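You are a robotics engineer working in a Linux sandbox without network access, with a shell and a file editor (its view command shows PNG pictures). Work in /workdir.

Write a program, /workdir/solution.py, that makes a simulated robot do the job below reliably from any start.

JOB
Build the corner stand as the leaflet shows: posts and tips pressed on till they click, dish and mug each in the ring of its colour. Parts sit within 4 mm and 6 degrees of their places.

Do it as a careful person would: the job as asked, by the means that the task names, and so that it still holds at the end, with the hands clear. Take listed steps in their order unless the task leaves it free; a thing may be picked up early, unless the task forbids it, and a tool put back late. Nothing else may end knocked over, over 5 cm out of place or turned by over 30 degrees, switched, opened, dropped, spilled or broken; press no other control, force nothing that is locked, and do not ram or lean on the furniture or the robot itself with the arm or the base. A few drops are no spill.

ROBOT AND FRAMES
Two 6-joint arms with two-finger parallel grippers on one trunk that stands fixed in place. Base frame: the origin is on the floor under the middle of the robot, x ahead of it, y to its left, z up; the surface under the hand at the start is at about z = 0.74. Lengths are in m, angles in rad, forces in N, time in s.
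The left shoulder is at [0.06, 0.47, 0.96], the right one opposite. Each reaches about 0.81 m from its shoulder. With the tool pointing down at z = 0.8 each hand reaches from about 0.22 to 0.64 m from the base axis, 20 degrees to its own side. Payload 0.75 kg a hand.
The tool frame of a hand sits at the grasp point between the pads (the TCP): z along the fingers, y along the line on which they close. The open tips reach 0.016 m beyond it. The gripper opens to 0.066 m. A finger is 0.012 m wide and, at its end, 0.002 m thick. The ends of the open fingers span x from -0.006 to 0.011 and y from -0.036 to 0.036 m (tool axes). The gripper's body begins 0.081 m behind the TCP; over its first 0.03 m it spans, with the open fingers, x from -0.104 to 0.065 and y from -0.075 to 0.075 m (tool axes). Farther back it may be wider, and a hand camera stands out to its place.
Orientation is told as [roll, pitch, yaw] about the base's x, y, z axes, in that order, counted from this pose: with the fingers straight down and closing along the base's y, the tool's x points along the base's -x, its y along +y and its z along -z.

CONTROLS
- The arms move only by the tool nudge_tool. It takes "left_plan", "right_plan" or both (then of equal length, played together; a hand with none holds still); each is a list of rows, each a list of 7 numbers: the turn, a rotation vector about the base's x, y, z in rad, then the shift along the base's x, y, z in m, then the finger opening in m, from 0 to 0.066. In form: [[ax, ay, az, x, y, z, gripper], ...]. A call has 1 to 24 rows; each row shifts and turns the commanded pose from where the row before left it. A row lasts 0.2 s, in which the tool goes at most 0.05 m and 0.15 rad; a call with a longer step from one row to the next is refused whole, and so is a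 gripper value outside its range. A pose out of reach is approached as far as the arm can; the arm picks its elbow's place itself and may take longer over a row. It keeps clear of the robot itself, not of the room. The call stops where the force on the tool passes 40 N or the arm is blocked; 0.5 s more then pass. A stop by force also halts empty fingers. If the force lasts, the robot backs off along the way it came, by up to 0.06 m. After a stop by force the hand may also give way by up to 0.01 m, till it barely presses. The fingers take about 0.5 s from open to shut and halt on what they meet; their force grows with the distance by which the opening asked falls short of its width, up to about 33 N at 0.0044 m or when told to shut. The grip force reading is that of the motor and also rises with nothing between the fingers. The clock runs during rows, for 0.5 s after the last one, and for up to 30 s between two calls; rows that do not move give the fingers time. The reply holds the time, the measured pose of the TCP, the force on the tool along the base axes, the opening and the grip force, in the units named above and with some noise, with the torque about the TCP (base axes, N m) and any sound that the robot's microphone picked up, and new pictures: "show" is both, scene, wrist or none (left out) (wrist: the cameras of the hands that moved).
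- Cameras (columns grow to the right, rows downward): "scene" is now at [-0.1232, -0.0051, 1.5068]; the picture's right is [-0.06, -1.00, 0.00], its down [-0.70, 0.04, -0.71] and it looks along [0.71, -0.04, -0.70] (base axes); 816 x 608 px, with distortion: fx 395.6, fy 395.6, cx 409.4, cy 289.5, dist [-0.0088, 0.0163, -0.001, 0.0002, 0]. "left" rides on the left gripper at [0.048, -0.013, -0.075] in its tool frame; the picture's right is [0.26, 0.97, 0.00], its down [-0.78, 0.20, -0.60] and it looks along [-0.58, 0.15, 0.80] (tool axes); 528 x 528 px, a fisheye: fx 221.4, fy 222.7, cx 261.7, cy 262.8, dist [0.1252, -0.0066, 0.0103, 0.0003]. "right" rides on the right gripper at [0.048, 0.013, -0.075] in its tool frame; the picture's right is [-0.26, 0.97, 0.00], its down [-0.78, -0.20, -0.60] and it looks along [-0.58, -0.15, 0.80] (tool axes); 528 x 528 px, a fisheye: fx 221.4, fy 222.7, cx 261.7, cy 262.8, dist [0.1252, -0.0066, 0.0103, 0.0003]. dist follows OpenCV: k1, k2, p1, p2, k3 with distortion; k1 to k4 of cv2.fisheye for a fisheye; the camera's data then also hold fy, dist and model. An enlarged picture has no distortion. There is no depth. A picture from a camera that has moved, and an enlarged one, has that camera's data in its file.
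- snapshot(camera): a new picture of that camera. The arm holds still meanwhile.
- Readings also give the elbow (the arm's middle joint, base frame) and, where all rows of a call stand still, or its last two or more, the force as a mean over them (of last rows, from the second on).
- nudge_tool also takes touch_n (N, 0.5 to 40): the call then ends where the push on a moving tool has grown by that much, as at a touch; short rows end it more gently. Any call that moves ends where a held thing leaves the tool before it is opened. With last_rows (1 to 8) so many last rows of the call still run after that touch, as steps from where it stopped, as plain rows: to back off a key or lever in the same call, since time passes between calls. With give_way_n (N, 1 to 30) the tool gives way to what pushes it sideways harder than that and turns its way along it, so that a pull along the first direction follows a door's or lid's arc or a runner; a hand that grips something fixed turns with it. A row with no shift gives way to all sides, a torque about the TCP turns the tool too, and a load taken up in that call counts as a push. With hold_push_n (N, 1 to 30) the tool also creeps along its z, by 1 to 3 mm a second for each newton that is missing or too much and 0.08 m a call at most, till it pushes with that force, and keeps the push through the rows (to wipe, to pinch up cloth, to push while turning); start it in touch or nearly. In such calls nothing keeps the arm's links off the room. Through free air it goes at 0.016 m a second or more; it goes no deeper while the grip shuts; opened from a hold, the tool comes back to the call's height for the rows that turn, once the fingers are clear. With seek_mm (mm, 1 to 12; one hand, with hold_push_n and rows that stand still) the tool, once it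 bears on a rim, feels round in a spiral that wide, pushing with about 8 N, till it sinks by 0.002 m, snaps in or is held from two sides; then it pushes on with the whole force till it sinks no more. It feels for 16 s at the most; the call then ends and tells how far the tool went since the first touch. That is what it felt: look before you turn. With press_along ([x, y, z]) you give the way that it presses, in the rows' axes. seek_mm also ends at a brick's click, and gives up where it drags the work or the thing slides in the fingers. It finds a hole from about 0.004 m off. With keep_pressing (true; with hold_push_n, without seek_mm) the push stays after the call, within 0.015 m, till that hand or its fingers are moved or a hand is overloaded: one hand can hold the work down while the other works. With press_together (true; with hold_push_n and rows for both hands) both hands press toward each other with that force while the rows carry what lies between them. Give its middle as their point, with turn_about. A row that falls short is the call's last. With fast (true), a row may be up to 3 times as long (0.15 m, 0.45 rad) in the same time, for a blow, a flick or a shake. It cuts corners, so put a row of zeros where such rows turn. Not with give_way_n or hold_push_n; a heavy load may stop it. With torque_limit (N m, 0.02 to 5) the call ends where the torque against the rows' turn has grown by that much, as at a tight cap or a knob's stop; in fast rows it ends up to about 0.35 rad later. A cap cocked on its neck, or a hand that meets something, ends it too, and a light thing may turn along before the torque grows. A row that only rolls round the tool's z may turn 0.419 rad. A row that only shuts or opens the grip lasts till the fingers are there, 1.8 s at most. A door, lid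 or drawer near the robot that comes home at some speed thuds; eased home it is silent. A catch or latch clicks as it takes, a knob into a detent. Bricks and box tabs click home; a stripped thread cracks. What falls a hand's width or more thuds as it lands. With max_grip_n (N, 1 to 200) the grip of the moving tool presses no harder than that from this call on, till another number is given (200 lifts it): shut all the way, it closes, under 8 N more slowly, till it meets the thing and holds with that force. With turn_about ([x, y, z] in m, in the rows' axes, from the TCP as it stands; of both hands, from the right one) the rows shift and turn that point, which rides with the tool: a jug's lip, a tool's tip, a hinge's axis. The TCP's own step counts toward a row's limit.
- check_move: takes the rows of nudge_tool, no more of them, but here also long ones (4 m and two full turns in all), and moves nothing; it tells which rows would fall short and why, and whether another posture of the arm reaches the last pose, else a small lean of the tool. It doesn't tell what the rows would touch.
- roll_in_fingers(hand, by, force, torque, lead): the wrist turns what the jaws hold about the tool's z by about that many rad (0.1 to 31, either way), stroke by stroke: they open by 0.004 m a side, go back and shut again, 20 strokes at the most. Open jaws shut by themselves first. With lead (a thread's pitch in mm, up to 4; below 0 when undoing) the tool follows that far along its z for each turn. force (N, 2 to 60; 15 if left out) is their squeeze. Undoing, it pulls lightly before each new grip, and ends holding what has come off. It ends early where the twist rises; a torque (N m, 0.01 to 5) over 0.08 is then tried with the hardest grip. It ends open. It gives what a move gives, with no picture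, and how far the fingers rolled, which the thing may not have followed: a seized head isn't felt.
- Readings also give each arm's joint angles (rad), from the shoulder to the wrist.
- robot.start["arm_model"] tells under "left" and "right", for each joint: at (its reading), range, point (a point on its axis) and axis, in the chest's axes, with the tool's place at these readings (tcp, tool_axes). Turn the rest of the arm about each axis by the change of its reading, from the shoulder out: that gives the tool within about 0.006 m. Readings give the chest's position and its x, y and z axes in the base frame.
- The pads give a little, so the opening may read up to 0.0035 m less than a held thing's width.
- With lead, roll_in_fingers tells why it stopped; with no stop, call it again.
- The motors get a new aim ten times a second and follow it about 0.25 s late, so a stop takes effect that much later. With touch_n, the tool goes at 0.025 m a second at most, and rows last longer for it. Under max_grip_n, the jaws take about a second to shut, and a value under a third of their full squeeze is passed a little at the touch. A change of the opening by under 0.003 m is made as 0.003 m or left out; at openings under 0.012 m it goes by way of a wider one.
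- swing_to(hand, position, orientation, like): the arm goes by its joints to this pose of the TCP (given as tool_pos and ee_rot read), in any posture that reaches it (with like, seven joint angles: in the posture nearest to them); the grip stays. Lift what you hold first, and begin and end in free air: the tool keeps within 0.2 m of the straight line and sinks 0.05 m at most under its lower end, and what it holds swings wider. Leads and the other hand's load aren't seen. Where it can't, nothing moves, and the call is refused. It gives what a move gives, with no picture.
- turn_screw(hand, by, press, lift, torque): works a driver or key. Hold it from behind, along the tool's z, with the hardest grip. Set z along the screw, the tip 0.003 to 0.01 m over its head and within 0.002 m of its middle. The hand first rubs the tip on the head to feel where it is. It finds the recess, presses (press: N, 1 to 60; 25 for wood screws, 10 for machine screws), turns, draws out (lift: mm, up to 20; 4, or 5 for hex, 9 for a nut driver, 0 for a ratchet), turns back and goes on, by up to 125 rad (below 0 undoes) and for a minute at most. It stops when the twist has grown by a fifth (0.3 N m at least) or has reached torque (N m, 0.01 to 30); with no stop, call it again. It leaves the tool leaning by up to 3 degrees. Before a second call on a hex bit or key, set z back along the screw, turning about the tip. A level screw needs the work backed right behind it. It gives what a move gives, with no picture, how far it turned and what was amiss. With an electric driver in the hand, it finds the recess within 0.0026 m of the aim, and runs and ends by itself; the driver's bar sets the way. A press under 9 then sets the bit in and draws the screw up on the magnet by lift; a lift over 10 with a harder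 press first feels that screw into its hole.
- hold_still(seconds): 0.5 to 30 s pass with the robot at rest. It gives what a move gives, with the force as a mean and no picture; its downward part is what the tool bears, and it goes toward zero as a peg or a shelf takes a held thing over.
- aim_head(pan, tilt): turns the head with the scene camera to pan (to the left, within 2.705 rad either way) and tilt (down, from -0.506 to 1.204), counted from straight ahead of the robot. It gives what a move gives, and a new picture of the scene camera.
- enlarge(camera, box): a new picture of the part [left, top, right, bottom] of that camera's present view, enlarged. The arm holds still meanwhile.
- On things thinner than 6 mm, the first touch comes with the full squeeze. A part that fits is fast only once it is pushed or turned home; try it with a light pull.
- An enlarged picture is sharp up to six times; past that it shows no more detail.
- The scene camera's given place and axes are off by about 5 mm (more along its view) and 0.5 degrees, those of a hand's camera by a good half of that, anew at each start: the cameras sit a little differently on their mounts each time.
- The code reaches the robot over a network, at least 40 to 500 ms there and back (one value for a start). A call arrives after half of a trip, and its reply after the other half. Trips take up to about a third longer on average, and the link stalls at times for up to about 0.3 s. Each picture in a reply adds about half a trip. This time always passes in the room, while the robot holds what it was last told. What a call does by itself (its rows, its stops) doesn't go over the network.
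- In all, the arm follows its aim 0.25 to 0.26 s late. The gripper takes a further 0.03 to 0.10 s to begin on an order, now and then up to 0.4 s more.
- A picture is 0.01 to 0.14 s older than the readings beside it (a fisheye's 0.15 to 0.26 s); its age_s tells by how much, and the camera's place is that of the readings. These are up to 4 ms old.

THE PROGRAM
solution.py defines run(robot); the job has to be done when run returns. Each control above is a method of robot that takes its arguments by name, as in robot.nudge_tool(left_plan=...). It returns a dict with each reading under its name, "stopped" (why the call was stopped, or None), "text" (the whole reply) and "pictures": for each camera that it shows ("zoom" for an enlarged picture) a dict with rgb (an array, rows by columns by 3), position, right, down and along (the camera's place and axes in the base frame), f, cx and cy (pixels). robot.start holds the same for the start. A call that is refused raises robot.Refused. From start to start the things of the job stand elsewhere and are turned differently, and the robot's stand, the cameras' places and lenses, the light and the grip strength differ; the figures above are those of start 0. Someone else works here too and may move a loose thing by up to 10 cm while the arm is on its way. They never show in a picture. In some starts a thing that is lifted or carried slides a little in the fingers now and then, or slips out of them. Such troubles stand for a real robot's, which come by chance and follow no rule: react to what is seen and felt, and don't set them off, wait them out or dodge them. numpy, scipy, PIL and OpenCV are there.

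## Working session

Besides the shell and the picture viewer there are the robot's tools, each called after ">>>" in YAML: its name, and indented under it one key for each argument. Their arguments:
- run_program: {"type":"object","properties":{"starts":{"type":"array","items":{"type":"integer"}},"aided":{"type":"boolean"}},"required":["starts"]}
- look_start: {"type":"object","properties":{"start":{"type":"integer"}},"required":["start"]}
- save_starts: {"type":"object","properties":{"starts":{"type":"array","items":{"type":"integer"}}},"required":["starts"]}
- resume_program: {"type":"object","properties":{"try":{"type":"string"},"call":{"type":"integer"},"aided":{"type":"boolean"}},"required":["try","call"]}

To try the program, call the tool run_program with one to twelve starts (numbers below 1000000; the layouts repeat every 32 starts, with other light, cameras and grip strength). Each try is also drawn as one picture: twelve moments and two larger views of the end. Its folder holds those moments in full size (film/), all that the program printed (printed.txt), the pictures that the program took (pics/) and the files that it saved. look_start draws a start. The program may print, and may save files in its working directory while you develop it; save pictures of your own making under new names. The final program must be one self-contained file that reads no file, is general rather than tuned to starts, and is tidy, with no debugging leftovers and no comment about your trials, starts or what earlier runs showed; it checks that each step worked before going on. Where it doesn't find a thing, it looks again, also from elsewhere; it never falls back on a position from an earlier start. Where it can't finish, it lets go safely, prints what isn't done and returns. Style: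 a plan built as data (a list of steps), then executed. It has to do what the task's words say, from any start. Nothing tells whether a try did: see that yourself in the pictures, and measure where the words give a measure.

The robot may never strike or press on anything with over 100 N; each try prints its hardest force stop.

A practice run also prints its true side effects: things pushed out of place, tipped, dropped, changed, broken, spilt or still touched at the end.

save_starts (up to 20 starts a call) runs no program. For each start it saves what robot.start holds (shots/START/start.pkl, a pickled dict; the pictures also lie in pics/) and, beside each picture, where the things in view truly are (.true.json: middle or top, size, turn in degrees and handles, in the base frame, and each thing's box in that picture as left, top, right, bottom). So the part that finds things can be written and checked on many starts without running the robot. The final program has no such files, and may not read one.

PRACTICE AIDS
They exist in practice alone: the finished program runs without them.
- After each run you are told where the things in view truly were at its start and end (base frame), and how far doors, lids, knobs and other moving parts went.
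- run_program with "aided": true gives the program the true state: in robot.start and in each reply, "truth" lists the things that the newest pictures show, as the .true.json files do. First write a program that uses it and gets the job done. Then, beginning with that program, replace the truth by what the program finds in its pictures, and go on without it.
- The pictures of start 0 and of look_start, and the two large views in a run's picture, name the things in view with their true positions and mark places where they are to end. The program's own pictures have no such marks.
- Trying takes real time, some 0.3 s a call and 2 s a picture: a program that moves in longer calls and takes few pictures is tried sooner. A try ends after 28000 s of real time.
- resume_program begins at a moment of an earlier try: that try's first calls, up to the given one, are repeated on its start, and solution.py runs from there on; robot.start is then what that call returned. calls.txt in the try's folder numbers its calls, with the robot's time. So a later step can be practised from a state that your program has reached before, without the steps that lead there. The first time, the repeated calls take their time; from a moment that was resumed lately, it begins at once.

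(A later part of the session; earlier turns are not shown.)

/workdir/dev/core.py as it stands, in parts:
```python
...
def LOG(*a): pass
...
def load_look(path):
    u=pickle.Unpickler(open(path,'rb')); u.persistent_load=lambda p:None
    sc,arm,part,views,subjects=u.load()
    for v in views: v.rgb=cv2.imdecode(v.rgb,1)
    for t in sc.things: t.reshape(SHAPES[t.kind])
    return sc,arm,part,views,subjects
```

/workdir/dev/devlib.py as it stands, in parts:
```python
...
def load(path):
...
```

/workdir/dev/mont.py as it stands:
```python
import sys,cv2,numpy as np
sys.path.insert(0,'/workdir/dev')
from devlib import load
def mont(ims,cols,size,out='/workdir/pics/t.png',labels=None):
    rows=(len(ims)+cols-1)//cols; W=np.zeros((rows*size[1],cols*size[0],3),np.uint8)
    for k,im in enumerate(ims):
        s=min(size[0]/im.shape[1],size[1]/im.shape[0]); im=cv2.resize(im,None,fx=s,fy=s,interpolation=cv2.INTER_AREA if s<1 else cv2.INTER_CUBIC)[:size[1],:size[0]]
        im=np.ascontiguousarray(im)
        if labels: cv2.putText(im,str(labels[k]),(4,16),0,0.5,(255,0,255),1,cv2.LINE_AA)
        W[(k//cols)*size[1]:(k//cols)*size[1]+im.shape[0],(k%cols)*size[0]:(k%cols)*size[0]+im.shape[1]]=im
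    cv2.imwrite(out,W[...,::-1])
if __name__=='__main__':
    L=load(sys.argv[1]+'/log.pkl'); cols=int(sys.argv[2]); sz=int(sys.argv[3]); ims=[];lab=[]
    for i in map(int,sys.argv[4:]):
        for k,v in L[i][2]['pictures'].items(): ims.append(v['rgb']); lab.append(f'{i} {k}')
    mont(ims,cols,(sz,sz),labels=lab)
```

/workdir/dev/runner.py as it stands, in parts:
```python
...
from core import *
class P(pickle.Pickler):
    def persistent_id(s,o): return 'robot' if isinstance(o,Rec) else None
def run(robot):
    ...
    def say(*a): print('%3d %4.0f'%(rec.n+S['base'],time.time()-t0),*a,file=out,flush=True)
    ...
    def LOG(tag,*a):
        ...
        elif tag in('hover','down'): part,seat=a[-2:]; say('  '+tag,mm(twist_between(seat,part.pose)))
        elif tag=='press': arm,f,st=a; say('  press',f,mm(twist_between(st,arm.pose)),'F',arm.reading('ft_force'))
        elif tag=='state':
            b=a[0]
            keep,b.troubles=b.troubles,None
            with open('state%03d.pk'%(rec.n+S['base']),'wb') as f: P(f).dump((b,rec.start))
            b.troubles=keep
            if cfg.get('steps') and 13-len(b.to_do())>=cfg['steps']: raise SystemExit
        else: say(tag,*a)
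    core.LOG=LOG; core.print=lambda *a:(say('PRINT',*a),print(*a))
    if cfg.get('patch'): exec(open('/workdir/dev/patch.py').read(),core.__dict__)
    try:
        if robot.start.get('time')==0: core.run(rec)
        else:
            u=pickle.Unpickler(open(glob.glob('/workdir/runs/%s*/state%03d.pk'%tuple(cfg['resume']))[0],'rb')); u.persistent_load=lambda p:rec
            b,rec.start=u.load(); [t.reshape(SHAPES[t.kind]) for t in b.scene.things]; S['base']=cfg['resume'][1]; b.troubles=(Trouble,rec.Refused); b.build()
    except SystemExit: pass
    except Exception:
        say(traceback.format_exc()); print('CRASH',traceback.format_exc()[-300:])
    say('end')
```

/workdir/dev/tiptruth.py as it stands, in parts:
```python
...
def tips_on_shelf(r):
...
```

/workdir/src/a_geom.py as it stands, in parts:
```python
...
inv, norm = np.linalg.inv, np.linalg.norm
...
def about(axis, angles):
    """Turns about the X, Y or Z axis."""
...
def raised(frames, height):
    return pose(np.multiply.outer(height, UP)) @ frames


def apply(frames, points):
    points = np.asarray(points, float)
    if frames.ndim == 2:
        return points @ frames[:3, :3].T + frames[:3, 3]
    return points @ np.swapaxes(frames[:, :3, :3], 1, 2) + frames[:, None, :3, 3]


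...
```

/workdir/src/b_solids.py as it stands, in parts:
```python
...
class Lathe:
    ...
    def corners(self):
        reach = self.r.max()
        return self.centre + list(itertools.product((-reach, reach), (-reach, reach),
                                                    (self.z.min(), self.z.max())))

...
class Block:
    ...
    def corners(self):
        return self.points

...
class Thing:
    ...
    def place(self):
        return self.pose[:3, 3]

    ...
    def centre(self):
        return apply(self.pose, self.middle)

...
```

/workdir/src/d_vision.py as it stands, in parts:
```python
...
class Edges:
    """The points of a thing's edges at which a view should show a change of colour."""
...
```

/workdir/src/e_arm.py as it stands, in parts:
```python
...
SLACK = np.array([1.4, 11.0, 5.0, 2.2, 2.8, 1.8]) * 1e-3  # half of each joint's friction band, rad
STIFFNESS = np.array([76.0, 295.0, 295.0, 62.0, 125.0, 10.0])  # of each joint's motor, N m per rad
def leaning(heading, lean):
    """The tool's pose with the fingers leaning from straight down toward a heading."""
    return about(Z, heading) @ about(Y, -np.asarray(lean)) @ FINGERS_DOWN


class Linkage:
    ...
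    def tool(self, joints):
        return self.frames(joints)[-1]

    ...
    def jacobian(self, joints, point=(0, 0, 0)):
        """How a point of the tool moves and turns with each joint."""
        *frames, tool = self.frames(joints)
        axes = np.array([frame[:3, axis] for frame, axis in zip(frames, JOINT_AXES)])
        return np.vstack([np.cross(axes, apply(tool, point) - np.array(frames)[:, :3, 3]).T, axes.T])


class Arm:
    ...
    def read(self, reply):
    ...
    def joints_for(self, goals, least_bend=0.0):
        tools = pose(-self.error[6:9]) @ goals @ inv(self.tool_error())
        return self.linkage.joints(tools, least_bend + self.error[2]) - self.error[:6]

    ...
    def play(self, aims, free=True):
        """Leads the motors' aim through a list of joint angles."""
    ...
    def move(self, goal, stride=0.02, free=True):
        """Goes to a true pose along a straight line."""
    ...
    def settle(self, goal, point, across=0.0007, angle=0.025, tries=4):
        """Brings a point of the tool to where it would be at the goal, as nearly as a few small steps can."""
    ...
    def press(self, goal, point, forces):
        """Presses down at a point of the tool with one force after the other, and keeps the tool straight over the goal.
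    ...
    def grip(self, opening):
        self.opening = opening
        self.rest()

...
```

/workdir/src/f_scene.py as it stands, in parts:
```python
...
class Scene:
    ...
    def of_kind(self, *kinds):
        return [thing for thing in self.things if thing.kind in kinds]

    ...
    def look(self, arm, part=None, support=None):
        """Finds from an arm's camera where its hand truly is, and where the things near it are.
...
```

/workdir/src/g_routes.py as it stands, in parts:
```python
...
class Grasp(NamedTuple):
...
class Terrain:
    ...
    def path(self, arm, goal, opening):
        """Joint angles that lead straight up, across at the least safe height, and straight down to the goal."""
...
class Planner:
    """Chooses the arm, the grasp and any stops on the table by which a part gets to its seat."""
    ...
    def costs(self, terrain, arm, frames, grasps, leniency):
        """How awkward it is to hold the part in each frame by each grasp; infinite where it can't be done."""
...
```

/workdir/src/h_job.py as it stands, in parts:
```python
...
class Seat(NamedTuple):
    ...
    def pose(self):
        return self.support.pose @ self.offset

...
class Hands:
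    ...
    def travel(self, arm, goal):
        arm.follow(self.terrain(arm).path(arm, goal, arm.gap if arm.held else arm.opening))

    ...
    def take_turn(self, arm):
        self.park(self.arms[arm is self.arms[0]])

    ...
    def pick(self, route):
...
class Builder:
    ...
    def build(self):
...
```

```bash
cd /workdir && python - <<'E'
import re
s=open('dev/runner.py').read()
s=s.replace("""            u=pickle.Unpickler(open(glob.glob('/workdir/runs/%s*/state%03d.pk'%tuple(cfg['resume']))[0],'rb'))""","""            def when(run,call): return next(float(l.split()[1]) for l in open(glob.glob('/workdir/runs/%s*/calls.txt'%run)[0]) if l.split()[0]==str(call))
            cfg['resume']=min(cfg['resume'],key=lambda c:abs(when(*c)-robot.start['time'])); S['base']=cfg['resume'][1]; say('resumed',cfg['resume'])
            u=pickle.Unpickler(open(glob.glob('/workdir/runs/%s/state%03d.pk'%tuple(cfg['resume']))[0],'rb'))""")
s=s.replace("b.troubles=(Trouble,rec.Refused); b.build()","b.troubles=(Trouble,rec.Refused); (core.experiment(b,cfg) if cfg.get('experiment') else b.build())")
s=s.replace("""        else: say(tag,*a)""","""        elif tag=='truth':
            if S['truth'] or a: say('  TRUTH',tips_on_shelf(rec.snapshot(camera='scene')),*a)
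        else: say(tag,*a)""")
s=s.replace("class P(pickle","from tiptruth import tips_on_shelf\nclass P(pickle")
open('dev/runner.py','w').write(s)
E
cat > dev/patch.py <<'E'
PAD=np.array([0.003,0.0075,0.003])
def flat_presses():
    tools=[];costs=[]
    for side in (-1,1):
        for lean in (1.04,1.11,1.18):
            axes=leaning(0,lean)@about(Z,side*np.pi/2); s=-np.sign(axes[2,Y])
            tools.append(pose((0,0,0.022))@axes@pose(-PAD*(1,s,1))); costs.append((1.18-lean)*5)
    return Grasp(np.array(tools),np.full(6,-0.02),np.array(costs))
def press_flat(self,part,seat,forces=np.arange(4,33,4.0)):
    keep=part.pose; part.pose=seat.pose
    pl=Planner(self.scene,part,seat.pose); pl.grasps=flat_presses()
    r=pl.pick(dict.fromkeys(self.arms,pl.grasps.cost),pl.now); part.pose=keep
    arm=r.arm; LOG('flat',arm.name,'cost %.1f'%r.cost,arm.joints_for(r.tool).round(2),'lean %.2f'%np.arccos(-r.tool[2,2]))
    grasp=inv(seat.pose)@r.tool; pad=apply(inv(grasp),(0,0,0.022))
    def over(h): return raised(seat.pose@grasp,h)
    self.take_turn(arm); arm.opening=0.03
    self.travel(arm,over(0.04)); self.scene.look(arm,part,seat.support); LOG('down',part,seat.pose); LOG('truth','before')
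    arm.opening=0.0; arm.move(over(0.016)); arm.grip(0.0)
    self.scene.look(arm,part,seat.support); LOG('down',part,seat.pose)
    arm.settle(over(0.012),pad,across=0.001)
    arm.move(over(0.002),stride=0.005,free=False)
    trim=np.zeros(6); goal=over(0)
    def held(): return arm.joints_for(raised(goal,arm.pose[2,3]-goal[2,3]))
    for force in forces:
        levers=-arm.linkage.jacobian(arm.joints+arm.error[:6],pad)[Z]
        arm.slack=np.clip(levers/0.05,-1,1)
        aim=held()+arm.sag+arm.slack*SLACK+trim+force*levers/STIFFNESS
        arm.play(np.linspace(arm.aim,aim,4)[1:],free=False); LOG('press',arm,force,goal); LOG('truth','')
        if arm.pose[2,3]<goal[2,3]-0.012: break
        trim+=0.5*(held()-arm.joints)
    arm.press(arm.pose,pad,[0]); LOG('truth','released')
    arm.move(raised(arm.pose,0.03),stride=0.01); arm.grip(0.03)
    part.pose=seat.pose
    self.scene.look(arm,part,seat.support); LOG('down',part,seat.pose); LOG('truth','after')
    part.pose=seat.pose
def experiment(b,cfg):
    shelf=b.scene.of_kind('mug shelf')[0]
    for part in sorted([t for t in b.scene.of_kind('tip') if t.place[2]>0.9],key=lambda t:norm(t.place-shelf.place)):
        peg=min(PEGS,key=lambda p:norm(apply(shelf.pose,(*p,0))-part.place))
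        seat=Seat(shelf,pose((*peg,STUD_FOOT)),0.009,0.005); part.holder=None
        try: press_flat(b.hands,part,seat)
        except Trouble as t: LOG('TROUBLE',t)
        part.holder=shelf
E
echo '{"dump":1,"patch":1,"experiment":1,"resume":[["029_start13",538],["029_start11",588],["029_start4",587],["029_start19",591]]}' > dev/cfg.json
cat > /tmp/t.py <<'E'
import sys; sys.path.insert(0,'/workdir/dev')
import core
from core import *
exec(open('/workdir/dev/patch.py').read(),core.__dict__)
for run,call in [["029_start13",538],["029_start11",588],["029_start4",587],["029_start19",591],["029_start2",579],["029_start31",708]]:
    u=pickle.Unpickler(open(f'/workdir/runs/{run}/state{call:03d}.pk','rb')); u.persistent_load=lambda p:None
    b,_=u.load(); shelf=b.scene.of_kind('mug shelf')[0]
    for part in [t for t in b.scene.of_kind('tip') if t.place[2]>0.9]:
        pl=Planner(b.scene,part,part.pose); pl.grasps=core.flat_presses()
        r=pl.pick(dict.fromkeys(b.arms,pl.grasps.cost),pl.now)
        print(run,part.place.round(2),r.arm.name,'cost %.1f'%r.cost,r.arm.joints_for(r.tool).round(2),'lean %.2f'%np.arccos(-r.tool[2,2]))
E
python /tmp/t.py
```

```text
029_start13 [0.52 0.07 0.97] left cost 1.3 [-0.38 -0.67  0.95 -1.41  1.2   0.46] lean 1.23
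029_start11 [0.49 0.11 0.96] left cost 0.9 [-0.37 -0.7   0.99 -1.17  1.36  0.3 ] lean 1.18
029_start11 [0.52 0.   0.96] right cost 1.1 [ 0.64 -0.72  1.05  1.28  0.65  0.03] lean 1.18
029_start11 [0.39 0.08 0.96] left cost 0.9 [-0.51 -0.82  1.22 -1.15  1.44  0.44] lean 1.18
029_start4 [0.51 0.25 0.96] left cost 0.9 [-0.11 -0.62  0.85 -1.11  1.85  0.41] lean 1.18
029_start4 [0.51 0.14 0.96] left cost 0.9 [-0.96 -0.69  0.96  1.19  1.46 -0.2 ] lean 1.18
029_start4 [0.4  0.25 0.96] left cost 0.7 [-0.98 -0.89  1.32  0.97  1.85 -0.57] lean 1.18
029_start19 [0.52 0.13 0.96] left cost 1.0 [-1.   -0.67  0.93  1.25  1.41 -0.19] lean 1.18
029_start19 [0.51 0.24 0.96] left cost 0.8 [-0.14 -0.65  0.9  -1.04  1.74  0.42] lean 1.18
029_start19 [0.4  0.23 0.96] left cost 0.6 [-0.23 -0.87  1.29 -0.93  1.79  0.66] lean 1.18
029_start2 [0.52 0.05 0.96] left cost 1.1 [-0.45 -0.66  0.91 -1.3   1.15  0.15] lean 1.18
029_start2 [ 0.51 -0.06  0.96] right cost 1.1 [ 0.42 -0.63  0.86  1.25  1.31 -0.13] lean 1.18
029_start31 [0.49 0.1  0.96] left cost 1.0 [-0.4  -0.61  0.83 -1.14  1.46  0.28] lean 1.18
029_start31 [0.39 0.14 0.96] left cost 0.7 [-0.45 -0.67  0.96 -0.99  1.85  0.53] lean 1.18
029_start31 [ 0.45 -0.    0.96] right cost 1.1 [ 1.19 -0.66  0.92 -1.26  1.19  0.11] lean 1.18
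```

>>> resume_program:
  try: "029_start11"
  call: 588
  aided: true

```text
start 11: the program ran to its end; ended at 1020 s after 116 calls; force stops 0; side effects: none; picture: runs/030_start11/film.png
truly, at the start (base frame, m): marble stand base middle [0.458, 0.042, 0.756], turned -76.0 degrees; soap shelf middle [0.416, 0.256, 0.759], turned -92.0 degrees; mug shelf middle [0.586, 0.251, 0.758], turned -92.0 degrees; round soap dish middle [0.585, -0.163, 0.757], turned -102.0 degrees; tooth mug middle [0.613, -0.253, 0.782], turned -90.0 degrees; bamboo post middle [0.53, -0.155, 0.792], turned -90.0 degrees; bamboo post middle [0.53, -0.21, 0.792], turned -90.0 degrees; bamboo post middle [0.53, -0.265, 0.792], turned -90.0 degrees; bamboo post middle [0.465, -0.155, 0.792], turned -90.0 degrees; bamboo post middle [0.465, -0.21, 0.792], turned -90.0 degrees; bamboo post middle [0.465, -0.265, 0.792], turned -90.0 degrees; post tip middle [0.444, -0.087, 0.751], turned 39.0 degrees; post tip middle [0.346, -0.185, 0.756], turned 102.0 degrees; post tip middle [0.626, -0.086, 0.751], turned -68.0 degrees; black shelf tray middle [0.501, 0.253, 0.745], turned -92.0 degrees; black post tray middle [0.495, -0.21, 0.747], turned -90.0 degrees
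truly, at the end (base frame, m): marble stand base middle [0.458, 0.042, 0.756], turned -76.0 degrees; soap shelf middle [0.458, 0.041, 0.86], turned -76.0 degrees; mug shelf middle [0.458, 0.042, 0.96], turned -77.0 degrees; round soap dish middle [0.463, 0.05, 0.871], turned -34.0 degrees; tooth mug middle [0.612, -0.253, 0.782], turned -90.0 degrees; bamboo post middle [0.525, 0.004, 0.807], turned -143.0 degrees; bamboo post middle [0.393, 0.083, 0.807], turned -133.0 degrees; bamboo post middle [0.499, 0.11, 0.807], turned -134.0 degrees; bamboo post middle [0.393, 0.083, 0.909], turned -177.0 degrees; bamboo post middle [0.525, 0.003, 0.909], turned 168.0 degrees; bamboo post middle [0.499, 0.109, 0.909], turned -175.0 degrees; post tip middle [0.524, 0.003, 0.975], turned -24.0 degrees; post tip middle [0.499, 0.109, 0.975], turned 98.0 degrees; post tip middle [0.393, 0.084, 0.975], turned -64.0 degrees; black shelf tray middle [0.501, 0.253, 0.745], turned -92.0 degrees; black post tray middle [0.494, -0.211, 0.747], turned -90.0 degrees
```

>>> resume_program:
  try: "029_start13"
  call: 538
  aided: true

```text
start 13: the program ran to its end; ended at 975 s after 36 calls; force stops 0; side effects: none; picture: runs/031_start13/film.png
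truly, at the start (base frame, m): marble stand base middle [0.456, 0.044, 0.756], turned -116.0 degrees; soap shelf middle [0.365, 0.254, 0.759], turned -87.0 degrees; mug shelf middle [0.535, 0.262, 0.758], turned -87.0 degrees; round soap dish middle [0.563, -0.167, 0.757], turned -90.0 degrees; tooth mug middle [0.563, -0.253, 0.782], turned -90.0 degrees; bamboo post middle [0.48, -0.155, 0.792], turned -90.0 degrees; bamboo post middle [0.48, -0.21, 0.792], turned -90.0 degrees; bamboo post middle [0.48, -0.265, 0.792], turned -90.0 degrees; bamboo post middle [0.415, -0.155, 0.792], turned -90.0 degrees; bamboo post middle [0.415, -0.21, 0.792], turned -90.0 degrees; bamboo post middle [0.415, -0.265, 0.792], turned -90.0 degrees; post tip middle [0.377, -0.164, 0.756], turned 169.0 degrees; post tip middle [0.31, -0.278, 0.756], turned 78.0 degrees; post tip middle [0.42, -0.093, 0.751], turned -139.0 degrees; black shelf tray middle [0.45, 0.258, 0.745], turned -87.0 degrees; black post tray middle [0.445, -0.21, 0.747], turned -90.0 degrees
truly, at the end (base frame, m): marble stand base middle [0.456, 0.044, 0.756], turned -115.0 degrees; soap shelf middle [0.456, 0.043, 0.86], turned -115.0 degrees; mug shelf middle [0.455, 0.044, 0.96], turned -115.0 degrees; round soap dish middle [0.465, 0.047, 0.871], turned -11.0 degrees; tooth mug middle [0.563, -0.253, 0.782], turned -90.0 degrees; bamboo post middle [0.531, 0.07, 0.807], turned -34.0 degrees; bamboo post middle [0.484, -0.028, 0.807], turned -124.0 degrees; bamboo post middle [0.432, 0.117, 0.807], turned -171.0 degrees; bamboo post middle [0.531, 0.07, 0.909], turned -62.0 degrees; bamboo post middle [0.484, -0.029, 0.909], turned 5.0 degrees; bamboo post middle [0.432, 0.117, 0.909], turned 65.0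 degrees; post tip middle [0.529, 0.07, 0.976], turned -152.0 degrees; post tip middle [0.31, -0.278, 0.756], turned 78.0 degrees; post tip middle [0.42, -0.093, 0.751], turned -139.0 degrees; corner stand leaflet middle [0.744, 0.084, 0.873], turned -90.0 degrees; black shelf tray middle [0.45, 0.257, 0.745], turned -87.0 degrees
```

```bash
cd /workdir; cut -c1-150 runs/030_start11/dev.log | awk '/TRUTH/{sub(/.*TRUTH/,""); printf "   T%s\n",$0; next}{print}' | head -90; echo; cut -c1-150 runs/031_start13/dev.log
```

```text
588    0 resumed ['029_start11', 588]
588    1 flat left cost 0.9 [-0.37 -0.7   0.99 -1.17  1.36  0.3 ] lean 1.18
594   16   look#1 q [0.73 0.57] hand [ 0.5  0.3 -0.1 -0.4  0.6 -0.1]  part [-0.3  0.9  0.8] err [ 1.5  1.  -0.3] tilt 6
594   16   down [  0.4  -0.2   0.8   2.6   6.5 165.7]
   T [(0, [-0.4, -1.8, 1.0], 6), (1, [-0.7, -1.4, 0.0], 0), (2, [0.4, 0.5, 1.0], 2)] before
600   24   look#2 q [0.74 0.56] hand [ 0.  -0.1 -0.7 -0.1  0.  -0.1]  part [-0.3  0.3 -0.2] err [ 1.4  1.1 -0.5] tilt 6
600   24   down [  0.3  -0.3   0.6   3.6   8.2 164.5]
604   29   press 4.0 [-1.   0.7 -1.9  0.5 -0.  -0. ] F [-1.3  0.4  2.7]
   T [(0, [-1.4, -0.8, 1.0], 6), (1, [0.2, -0.4, 0.0], 0), (2, [-0.6, -0.5, 1.0], 2)] 
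606   32   press 8.0 [-1.   0.2 -2.3 -0.4  0.1 -0.1] F [ 1.1 -0.3  9.4]
   T [(0, [-0.2, -0.1, 1.0], 4), (1, [0.4, 0.6, 0.0], 0), (2, [-0.3, 0.5, 1.0], 2)] 
608   36   press 12.0 [-1.   0.  -2.7 -0.4  0.1 -0.1] F [-0.1  0.6 14. ]
   T [(0, [-0.2, -0.1, 1.0], 2), (1, [0.4, 0.6, 0.0], 0), (2, [-0.6, -0.5, 1.0], 2)] 
610   40   press 16.0 [-0.4 -0.2 -3.5  0.   0.2  0.1] F [-4.   0.5 16.8]
   T [(0, [-1.0, 1.2, 0.0], 2), (1, [0.4, 0.6, 0.0], 0), (2, [-1.6, -0.2, 1.0], 2)] 
612   43   press 20.0 [-0.4 -0.4 -3.7 -0.  -0.   0. ] F [ 0.  -0.1 21. ]
   T [(0, [0.0, 0.2, 0.0], 1), (1, [-0.5, -0.4, 0.0], 0), (2, [-0.6, 0.7, 1.0], 2)] 
614   47   press 24.0 [-0.3 -0.4 -3.8  0.  -0.2 -0.1] F [-0.6  0.7 26.8]
   T [(0, [0.0, 0.2, 0.0], 1), (1, [-0.5, -0.4, 0.0], 0), (2, [-0.6, 0.7, 1.0], 2)] 
616   51   press 28.0 [ 0.  -0.4 -4.  -0.  -0.3 -0.1] F [ 3.2 -0.5 32.1]
   T [(0, [0.0, 0.2, 0.0], 1), (1, [-0.5, -0.4, 0.0], 0), (2, [-0.6, 0.7, 1.0], 2)] 
618   55   press 32.0 [-0.6 -0.2 -4.2  0.  -0.2 -0.1] F [-3.3  0.8 33. ]
   T [(0, [0.0, 0.2, 0.0], 1), (1, [-0.5, -0.4, 0.0], 0), (2, [-0.6, 0.7, 1.0], 2)] 
620   59   press 0 [-0.4 -0.4  1.9 -0.1  0.  -0.1] F [-4.6  1.5  0.4]
   T [(0, [0.0, 0.2, 0.0], 0), (1, [-0.5, -0.4, 0.0], 0), (2, [-0.6, 0.7, 1.0], 2)] released
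626   66   look#3 q [0.74 0.53] hand [ 0.1  0.1  0.1 -0.1  0.   0. ]  part [ 1.  -0.1 -0.8] err [ 1.4  1.5 -0.8] tilt 0
626   66   down [ 0.6 -0.1 -0.8  0.3  0.4 -0.6]
   T [(0, [0.0, 0.2, 0.0], 0), (1, [-0.5, -0.4, 0.0], 0), (2, [-0.6, 0.7, 1.0], 2)] after
627   68 flat right cost 1.1 [ 0.65 -0.73  1.06  1.28  0.63  0.04] lean 1.18
633   82   look#4 q [0.81 0.67] hand [-0.2  0.3 -1.5 -0.3  0.5  0.1]  part [ 0.2 -0.  -1.1] err [ 2.7  1.1 -1.1] tilt 0
633   82   down [  0.6   0.3  -1.1   1.7   1.3 104.7]
   T [(0, [0.0, 0.2, 0.0], 0), (1, [-0.5, -0.4, 0.0], 0), (2, [-0.6, 0.7, 1.0], 2)] before
639   90   look#5 q [0.84 0.66] hand [-0.1  0.  -0.6 -0.   0.  -0. ]  part [-0.4 -0.2  0.7] err [ 2.2  1.1 -0.4] tilt 0
639   90   down [  0.1   0.2  -0.4   0.8   1.2 104.9]
642   94   press 4.0 [-0.4 -0.1 -1.8 -0.1  0.1 -0.2] F [-1.9 -1.6  3.5]
   T [(0, [0.0, 0.2, 0.0], 0), (1, [-0.5, -0.4, 0.0], 0), (2, [-0.6, 0.7, 1.0], 2)] 
644   98   press 8.0 [-0.2  0.2 -1.8  0.2 -0.1  0. ] F [-1.7 -2.2 10.9]
   T [(0, [0.0, 0.2, 0.0], 0), (1, [-0.5, -0.4, 0.0], 0), (2, [-0.6, 0.7, 1.0], 2)] 
646  102   press 12.0 [ 0.2  0.2 -1.8  0.3 -0.3  0. ] F [-1.5 -0.2 15.3]
   T [(0, [-1.0, 1.2, 0.0], 0), (1, [0.4, 0.6, 0.0], 0), (2, [-1.6, -0.2, 1.0], 2)] 
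648  106   press 16.0 [ 0.   0.1 -1.9  0.2 -0.1 -0.1] F [-0.6  0.6 18.9]
   T [(0, [0.0, 0.2, 0.0], 0), (1, [-0.5, -0.4, 0.0], 0), (2, [-0.6, 0.7, 1.0], 2)] 
650  110   press 20.0 [-0.2 -0.3 -1.9  0.  -0.   0. ] F [ 0.8  0.8 23.6]
   T [(0, [-0.2, -0.1, 0.0], 0), (1, [0.2, -0.4, 0.0], 0), (2, [-0.6, -0.5, 1.0], 2)] 
652  113   press 24.0 [-0.2 -0.5 -2.  -0.1  0.  -0. ] F [-0.6 -0.1 28.3]
   T [(0, [0.8, -1.0, 1.0], 0), (1, [-0.7, -1.4, 0.0], 0), (2, [0.4, 0.5, 1.0], 2)] 
654  117   press 28.0 [-0.2 -0.4 -2.  -0.1 -0.1 -0. ] F [ 1.3  0.1 31.2]
   T [(0, [0.8, -1.0, 1.0], 0), (1, [-0.7, -1.4, 0.0], 0), (2, [0.4, 0.5, 1.0], 2)] 
656  120   press 32.0 [-0.2 -0.3 -2.  -0.2 -0.4  0.1] F [-0.3  0.1 33. ]
   T [(0, [-0.2, -0.1, 1.0], 0), (1, [0.2, -0.4, 0.0], 0), (2, [-0.6, -0.5, 1.0], 2)] 
658  124   press 0 [-0.1  0.3  0.3  0.3 -0.2  0.1] F [-0.7  0.2 -1. ]
   T [(0, [0.0, 0.9, 0.0], 0), (1, [0.4, 0.6, 0.0], 0), (2, [-1.6, -0.2, 1.0], 2)] released
664  132   look#6 q [0.8  0.61] hand [ 0.1  0.2 -0.3 -0.1  0.2 -0. ]  part [ 0.  -0.  -0.4] err [ 2.2  1.1 -0.4] tilt 0
664  132   down [ 0.2  0.3 -0.4 -0.6  0.6 -0.3]
   T [(0, [0.0, 0.9, 0.0], 0), (1, [0.4, 0.6, 0.0], 0), (2, [-1.6, -0.2, 1.0], 2)] after
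665  134 flat left cost 0.9 [-0.51 -0.82  1.21 -1.14  1.45  0.44] lean 1.18
671  146   look#7 q [0.78 0.79] hand [-0.5 -0.5  1.3 -0.1  0.4  0.3]  part [0.4 0.3 0.2] err [ 1.1  0.1 -0.8] tilt 2
671  146   down [  0.3   0.4   0.2   3.1  -1.  164.2]
   T [(0, [0.0, 0.9, 0.0], 0), (1, [0.4, 0.6, 0.0], 0), (2, [-1.6, -0.2, 1.0], 2)] before
677  153   look#8 q [0.82 0.79] hand [-0.1  0.1 -0.5 -0.2  0.  -0. ]  part [-0.4 -0.   0.8] err [ 0.3 -0.   0. ] tilt 2
677  153   down [ -0.3   0.2   1.    2.8  -1.  164.5]
681  158   press 4.0 [-1.3  1.5 -2.3  0.3  0.  -0.3] F [-0.1 -0.1  4.3]
   T [(0, [0.0, 0.9, 0.0], 0), (1, [0.4, 0.6, 0.0], 0), (2, [-1.3, 0.7, 1.0], 2)] 
683  161   press 8.0 [-1.1  1.1 -2.5 -0.2  0.2 -0. ] F [ 0.1  1.1 11. ]
   T [(0, [-0.2, -0.1, 0.0], 0), (1, [0.2, -0.4, 0.0], 0), (2, [-1.6, -0.2, 1.0], 2)] 
685  164   press 12.0 [-1.   1.1 -2.6 -0.1  0.1 -0. ] F [-1.7  3.  14.6]
   T [(0, [-0.2, -0.1, 1.0], 0), (1, [0.2, -0.4, 0.0], 0), (2, [-1.6, -0.2, 1.0], 1)] 
687  167   press 16.0 [-0.8  1.3 -2.7  0.1  0.2  0.1] F [-6.3  5.4 19.7]
   T [(0, [-1.2, 0.2, 0.0], 0), (1, [0.2, -0.4, 0.0], 0), (2, [-1.6, -0.2, 1.0], 1)] 
689  171   press 20.0 [-0.7  1.2 -2.8  0.1  0.2 -0.1] F [-5.9  5.4 22.3]
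   T [(0, [-1.0, 1.2, 0.0], 0), (1, [0.2, -0.4, 0.0], 0), (2, [-1.6, -0.2, 1.0], 1)] 
691  174   press 24.0 [-0.7  1.1 -2.9  0.   0.1 -0.1] F [-4.7  5.3 28.1]
   T [(0, [-1.0, 1.2, 1.0], 0), (1, [0.4, 0.6, 0.0], 0), (2, [-1.6, -0.2, 0.0], 0)] 
693  178   press 28.0 [-0.6  1.  -2.9  0.  -0.1 -0.2] F [-7.1  7.8 31.9]
   T [(0, [-0.2, -0.1, 1.0], 0), (1, [1.2, -0.7, 0.0], 0), (2, [-0.6, -0.5, 0.0], 0)] 
695  182   press 32.0 [-0.5  0.9 -3.   0.1 -0.3 -0.3] F [-6.6  6.8 34.7]
   T [(0, [-0.2, -0.1, 1.0], 0), (1, [1.2, -0.7, 0.0], 0), (2, [-0.6, -0.5, 0.0], 0)] 
697  185   press 0 [-0.7 -0.4  0.4 -0.   0.2 -0.1] F [ 1.2 -0.1  1.9]
   T [(0, [0.8, -1.0, 1.0], 0), (1, [0.2, -1.6, 0.0], 0), (2, [0.4, 0.5, 0.0], 0)] released
703  193   look#9 q [0.78 0.74] hand [ 0.   0.5  0.2 -0.1 -0.1  0. ]  part [-0.  -0.7  0.9] err [0.2 1.  0.9] tilt 0
703  193   down [-0.2  0.3  0.9 -0.2  0.8 -0.3]
   T [(0, [1.0, -0.1, 0.0], 0), (1, [0.5, -0.7, 0.0], 0), (2, [0.4, 0.5, 0.0], 0)] after
704  194 end

538    0 resumed ['029_start13', 538]
538    0 flat left cost 1.3 [-0.41 -0.77  1.11 -1.43  0.96  0.31] lean 1.18
542    8   look#1 q [0.72 0.44] hand [-0.4 -3.9  1.9 -0.7 -0.2  0.4]  part [ 3.6  0.9 -1.8] err [ 2.4  2.5 -0.5] tilt 15
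542    9   down [  -0.5   -0.5    2.7    7.8   -8.9 -135.2]
543   10   TRUTH [(0, [2.2, -0.3, 3.0], 15)] before
548   16   look#2 q [0.8  0.57] hand [ 0.1 -0.4 -0.8  0.   0.2  0.1]  part [ 0.9  0.2 -0.1] err [ 2.4  2.5 -0.8] tilt 15
548   16   down [   0.7   -0.3    2.5   14.4   -9.9 -134.9]
551   23   press 4.0 [-0.3  1.1  0.9 -0.2  0.1  0.3] F [0.1 0.2 7.3]
552   24   TRUTH [(0, [2.2, -0.3, 3.0], 15)] 
553   27   press 8.0 [-0.   1.2  0.7 -0.1  0.3  0.3] F [-3.1  1.2 10.8]
554   29   TRUTH [(0, [2.2, -0.3, 3.0], 14)] 
555   31   press 12.0 [-0.5  1.2 -0.2  0.1  0.   0. ] F [-2.9  0.5 13.9]
556   33   TRUTH [(0, [2.2, -0.3, 2.0], 15)] 
557   36   press 16.0 [ 1.1  1.2 -1.   0.2 -0.3  0.2] F [ 0.8  0.  18.2]
558   37   TRUTH [(0, [2.2, -0.3, 2.0], 12)] 
559   40   press 20.0 [ 1.1  1.1 -1.2  0.1 -0.3  0.2] F [ 0.3  0.2 22.4]
560   41   TRUTH [(0, [2.2, -0.3, 2.0], 11)] 
561   44    heard snap
561   44   press 24.0 [ 1.3  1.1 -1.3  0.1 -0.3  0.2] F [ 2.4 -0.9 26. ]
562   45   TRUTH [(0, [2.2, -0.3, 2.0], 10)] 
563   48   press 28.0 [ 1.5  1.5 -1.6  0.2 -0.   0.2] F [ 0.7 -1.5 28.1]
564   49   TRUTH [(0, [2.2, -0.3, 2.0], 9)] 
565   52   press 32.0 [ 1.8  1.6 -1.8  0.2 -0.4  0.2] F [ 3.5 -2.6 30.8]
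566   53   TRUTH [(0, [1.3, 0.7, 1.0], 7)] 
567   56   press 0 [-0.2  0.7  0.8 -0.5 -0.1 -0.1] F [ 3.7 -1.7  1.7]
568   58   TRUTH [(0, [0.3, 0.3, 1.0], 6)] released
573   65   look#3 q [0.78 0.5 ] hand [ 0.2 -0.6  0.1 -0.1  0.1 -0.1]  part [-0.5  0.4  0.2] err [ 3.1  3.1 -0.8] tilt 6
573   65   down [ 0.2 -0.1  0.2 -2.  -3.7 -0. ]
574   67   TRUTH [(0, [-0.1, 1.2, 1.0], 6)] after
574   67 end
```

```bash
cd /workdir
cat > /tmp/t.py <<'E'
import sys; sys.path.insert(0,'/workdir/dev')
from core import *
sc,arm,part,views,subjects=load_look('/workdir/runs/029_start2/look085.pk')
print('table',sc.table.corners.min(0),sc.table.corners.max(0),'tip',part.centre,'eye',views[0].eye)
for v in views: print(len(Edges(v,part,sc.bodies)),len(Edges(v,part,[sc.table,part])))
print([(t.kind,t.centre.round(3)) for t in sc.things if norm(t.centre-part.centre)<.08])
E
python /tmp/t.py; awk '$1>=605 && $1<=710' runs/029_start31/dev.log | cut -c1-160 | grep -v " press "; cat runs/02[3-9]*/dev.log | grep -o "PRINT.*" | sed 's/left\|right/ARM/' | cut -c1-90 | sort | uniq -c | sort -rn | head -30
```

```text
table [ 0.2255 -0.6823  0.71  ] [1.0255 0.6177 0.74  ] tip [ 0.3187 -0.1173  0.751 ] eye [ 0.3031 -0.1073  0.9166]
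6 6
0 68
[('tip', array([ 0.319, -0.117,  0.751]))]
605 1929   down [-0.4 -0.3  6.9 -0.1 -0.   0.2]
610 1945    heard snap
613 1956 ROUTE tip on the x right cost 3.9 lean 0.67 w20 [ 0.315 -0.035  0.75 ] [ 1.34 -0.43  1.05 -0.68  1.22 -0.99]
618 1968 ways [np.float32(0.72), np.float32(0.65), np.float32(0.6)]
618 1969   look#91 q [0.92 0.67] hand [-0.7 -0.5 -0.8  0.1 -0.3  0. ]  part [-0.1  0.4 -0. ] err [-0.5 -1.   1.3] tilt 84
619 1971 PRINT Trouble: the right arm stopped: right hand out of reach, approached as far as the arm can
629 1991 ROUTE tip on the x left cost 3.9 lean 0.57 w20 [ 0.315 -0.037  0.75 ] [-1.28 -0.6   1.36  0.87  0.48  1.82]
634 2007 ways [np.float32(0.6), np.float32(0.61), np.float32(0.4)]
634 2007   look#92 q [0.8  0.58] hand [ 1.8 -2.2  1.1  0.  -0.1  0.2]  part [-16.7  10.3  -0. ] err [ 2.6 -2.6  1.3] tilt 84
634 2008 PRINT Trouble: the tip lies another way round
643 2027 ROUTE tip on the x right cost 5.8 lean 0.67 w20 [ 0.299 -0.028  0.75 ] [ 0.8  -0.5   1.2   0.73  1.09  0.95]
648 2040 ways [np.float32(0.68), np.float32(0.69), np.float32(0.42)]
648 2041   look#93 q [0.49 0.69] hand [-1.2 -0.9 -0.4 -0.2  0.1  0.4]  part [16.2 -8.1 -0. ] err [ 0.7 -0.2  1.3] tilt 84
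648 2041 PRINT Trouble: the tip lies another way round
657 2058 ROUTE tip on the x left cost 4.0 lean 0.67 w20 [ 0.314 -0.038  0.75 ] [-1.3  -0.6   1.44  1.19  0.44  1.51]
662 2072 ways [np.float32(0.8), np.float32(0.55), np.float32(0.72)]
662 2073   look#94 q [0.9  0.75] hand [-0.1 -0.5  0.2  0.1  0.1 -0. ]  part [0.8 1.2 0. ] err [ 0.3 -0.9  1.3] tilt 84
663 2074 PRINT Trouble: the left arm stopped: left hand out of reach, approached as far as the arm can
672 2091 ROUTE tip on the x left cost 4.8 lean 0.57 w20 [ 0.314 -0.038  0.75 ] [-1.28 -0.59  1.35  0.87  0.49 -1.3 ]
677 2105 ways [np.float32(0.83), np.float32(0.47), np.float32(0.49)]
677 2106   look#95 q [0.74 0.79] hand [-1.1 -3.5 -0.2  0.1 -0.2  0.2]  part [-0.2  1.6  0. ] err [-1.4 -0.1  1.3] tilt 84
681 2111 ways [np.float32(0.86), np.float32(0.54), np.float32(0.55)]
681 2112   look#96 q [0.67 0.82] hand [-1.1 -1.5  1.  -0.1 -0.   0.2]  part [ 0.  -1.5 -0. ] err [-1.7 -2.4  1.3] tilt 84
684 2116   grasp miss [ 0.2  0.3 -1.   0.1 -0.  -0.1]
686 2119  deliver seat [0.394 0.142 0.964] gap 17.8 [-0.43 -1.    1.45 -0.98  1.3  -1.13]
691 2137   look#97 q [0.77 0.8 ] hand [ 2.2 -0.6  1.8  0.2  0.8 -0.2]  inhand [-1.4  0.2  3.1  0.6  6.1 -0.8] err [1.7 1.6 0.3] tilt 7
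695 2151   look#98 q [0.77 0.93] hand [ 0.2 -0.3 -0.6 -0.   0.2  0.1]  inhand [ 0.1  0.  -0.3  0.3 -0.3 -0.5] err [1.5 2.1 0.2] tilt 1
699 2165   look#99 q [0.76 0.92] hand [ 0.   0.  -0.  -0.1  0.1  0. ]  inhand [-0.1  0.   0.  -0.  -0.1 -0. ] err [1.  1.6 0.8] tilt 1
700 2175   hover [-0.1  0.3 11.9  0.4  0.3 -0.3]
702 2184   down [ 0.1 -0.3  7.   0.1  0.3 -0.5]
705 2194    heard snap
708 2203 ROUTE mug on the x right cost 1.1 lean 0.75 w48 [ 0.564 -0.201  0.745] [ 0.25 -0.44  0.94  0.8   1.15 -1.95]
     18 PRINT Trouble: the ARM camera does not show the tip where expected
     17 PRINT Trouble: the ARM camera does not show the things near it where expected
     16 PRINT The stand is built.
      7 PRINT Trouble: no arm can take a post to its seat
      6 PRINT Trouble: the tip lies another way round
      6 PRINT Trouble: the tip does not go down onto its seat
      6 PRINT Trouble: the ARM camera does not show the post where expected
      5 PRINT Trouble: no arm can take a tip to its seat
      4 PRINT post on the base: the ARM camera does not show the post where expected
      4 PRINT Trouble: there is no place for the tip
      4 PRINT Trouble: the ARM arm stopped: left hand out of reach, approached as far as the arm c
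      3 PRINT Trouble: the ARM camera does not show the mug shelf where expected
      2 PRINT Trouble: the tip did not click
      2 PRINT Trouble: the fingers did not close on the tip
      2 PRINT Trouble: the ARM camera does not show the dish where expected
      2 PRINT Not done: tip on the mug shelf, tip on the mug shelf, mug on the mug shelf
      2 PRINT Not done: tip on the mug shelf, mug on the mug shelf
      1 PRINT dish on the soap shelf: the dish does not sit in its place
      1 PRINT Trouble: the soap shelf does not go down onto its seat
      1 PRINT Trouble: the ARM camera does not show the mug where expected
      1 PRINT Trouble: the ARM camera does not show the base where expected
      1 PRINT Trouble: the ARM arm stopped: stopped in row 6 (right hand): the held thing left the
      1 PRINT Trouble: the ARM arm stopped: stopped in row 5 (left hand): the held thing left the 
      1 PRINT Trouble: the ARM arm stopped: stopped in row 10 (right hand): the held thing left th
      1 PRINT Trouble: the ARM arm stopped: right hand out of reach, approached as far as the arm 
      1 PRINT Not done: post on the soap shelf, mug shelf on the soap shelf, tip on the mug shelf,
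```

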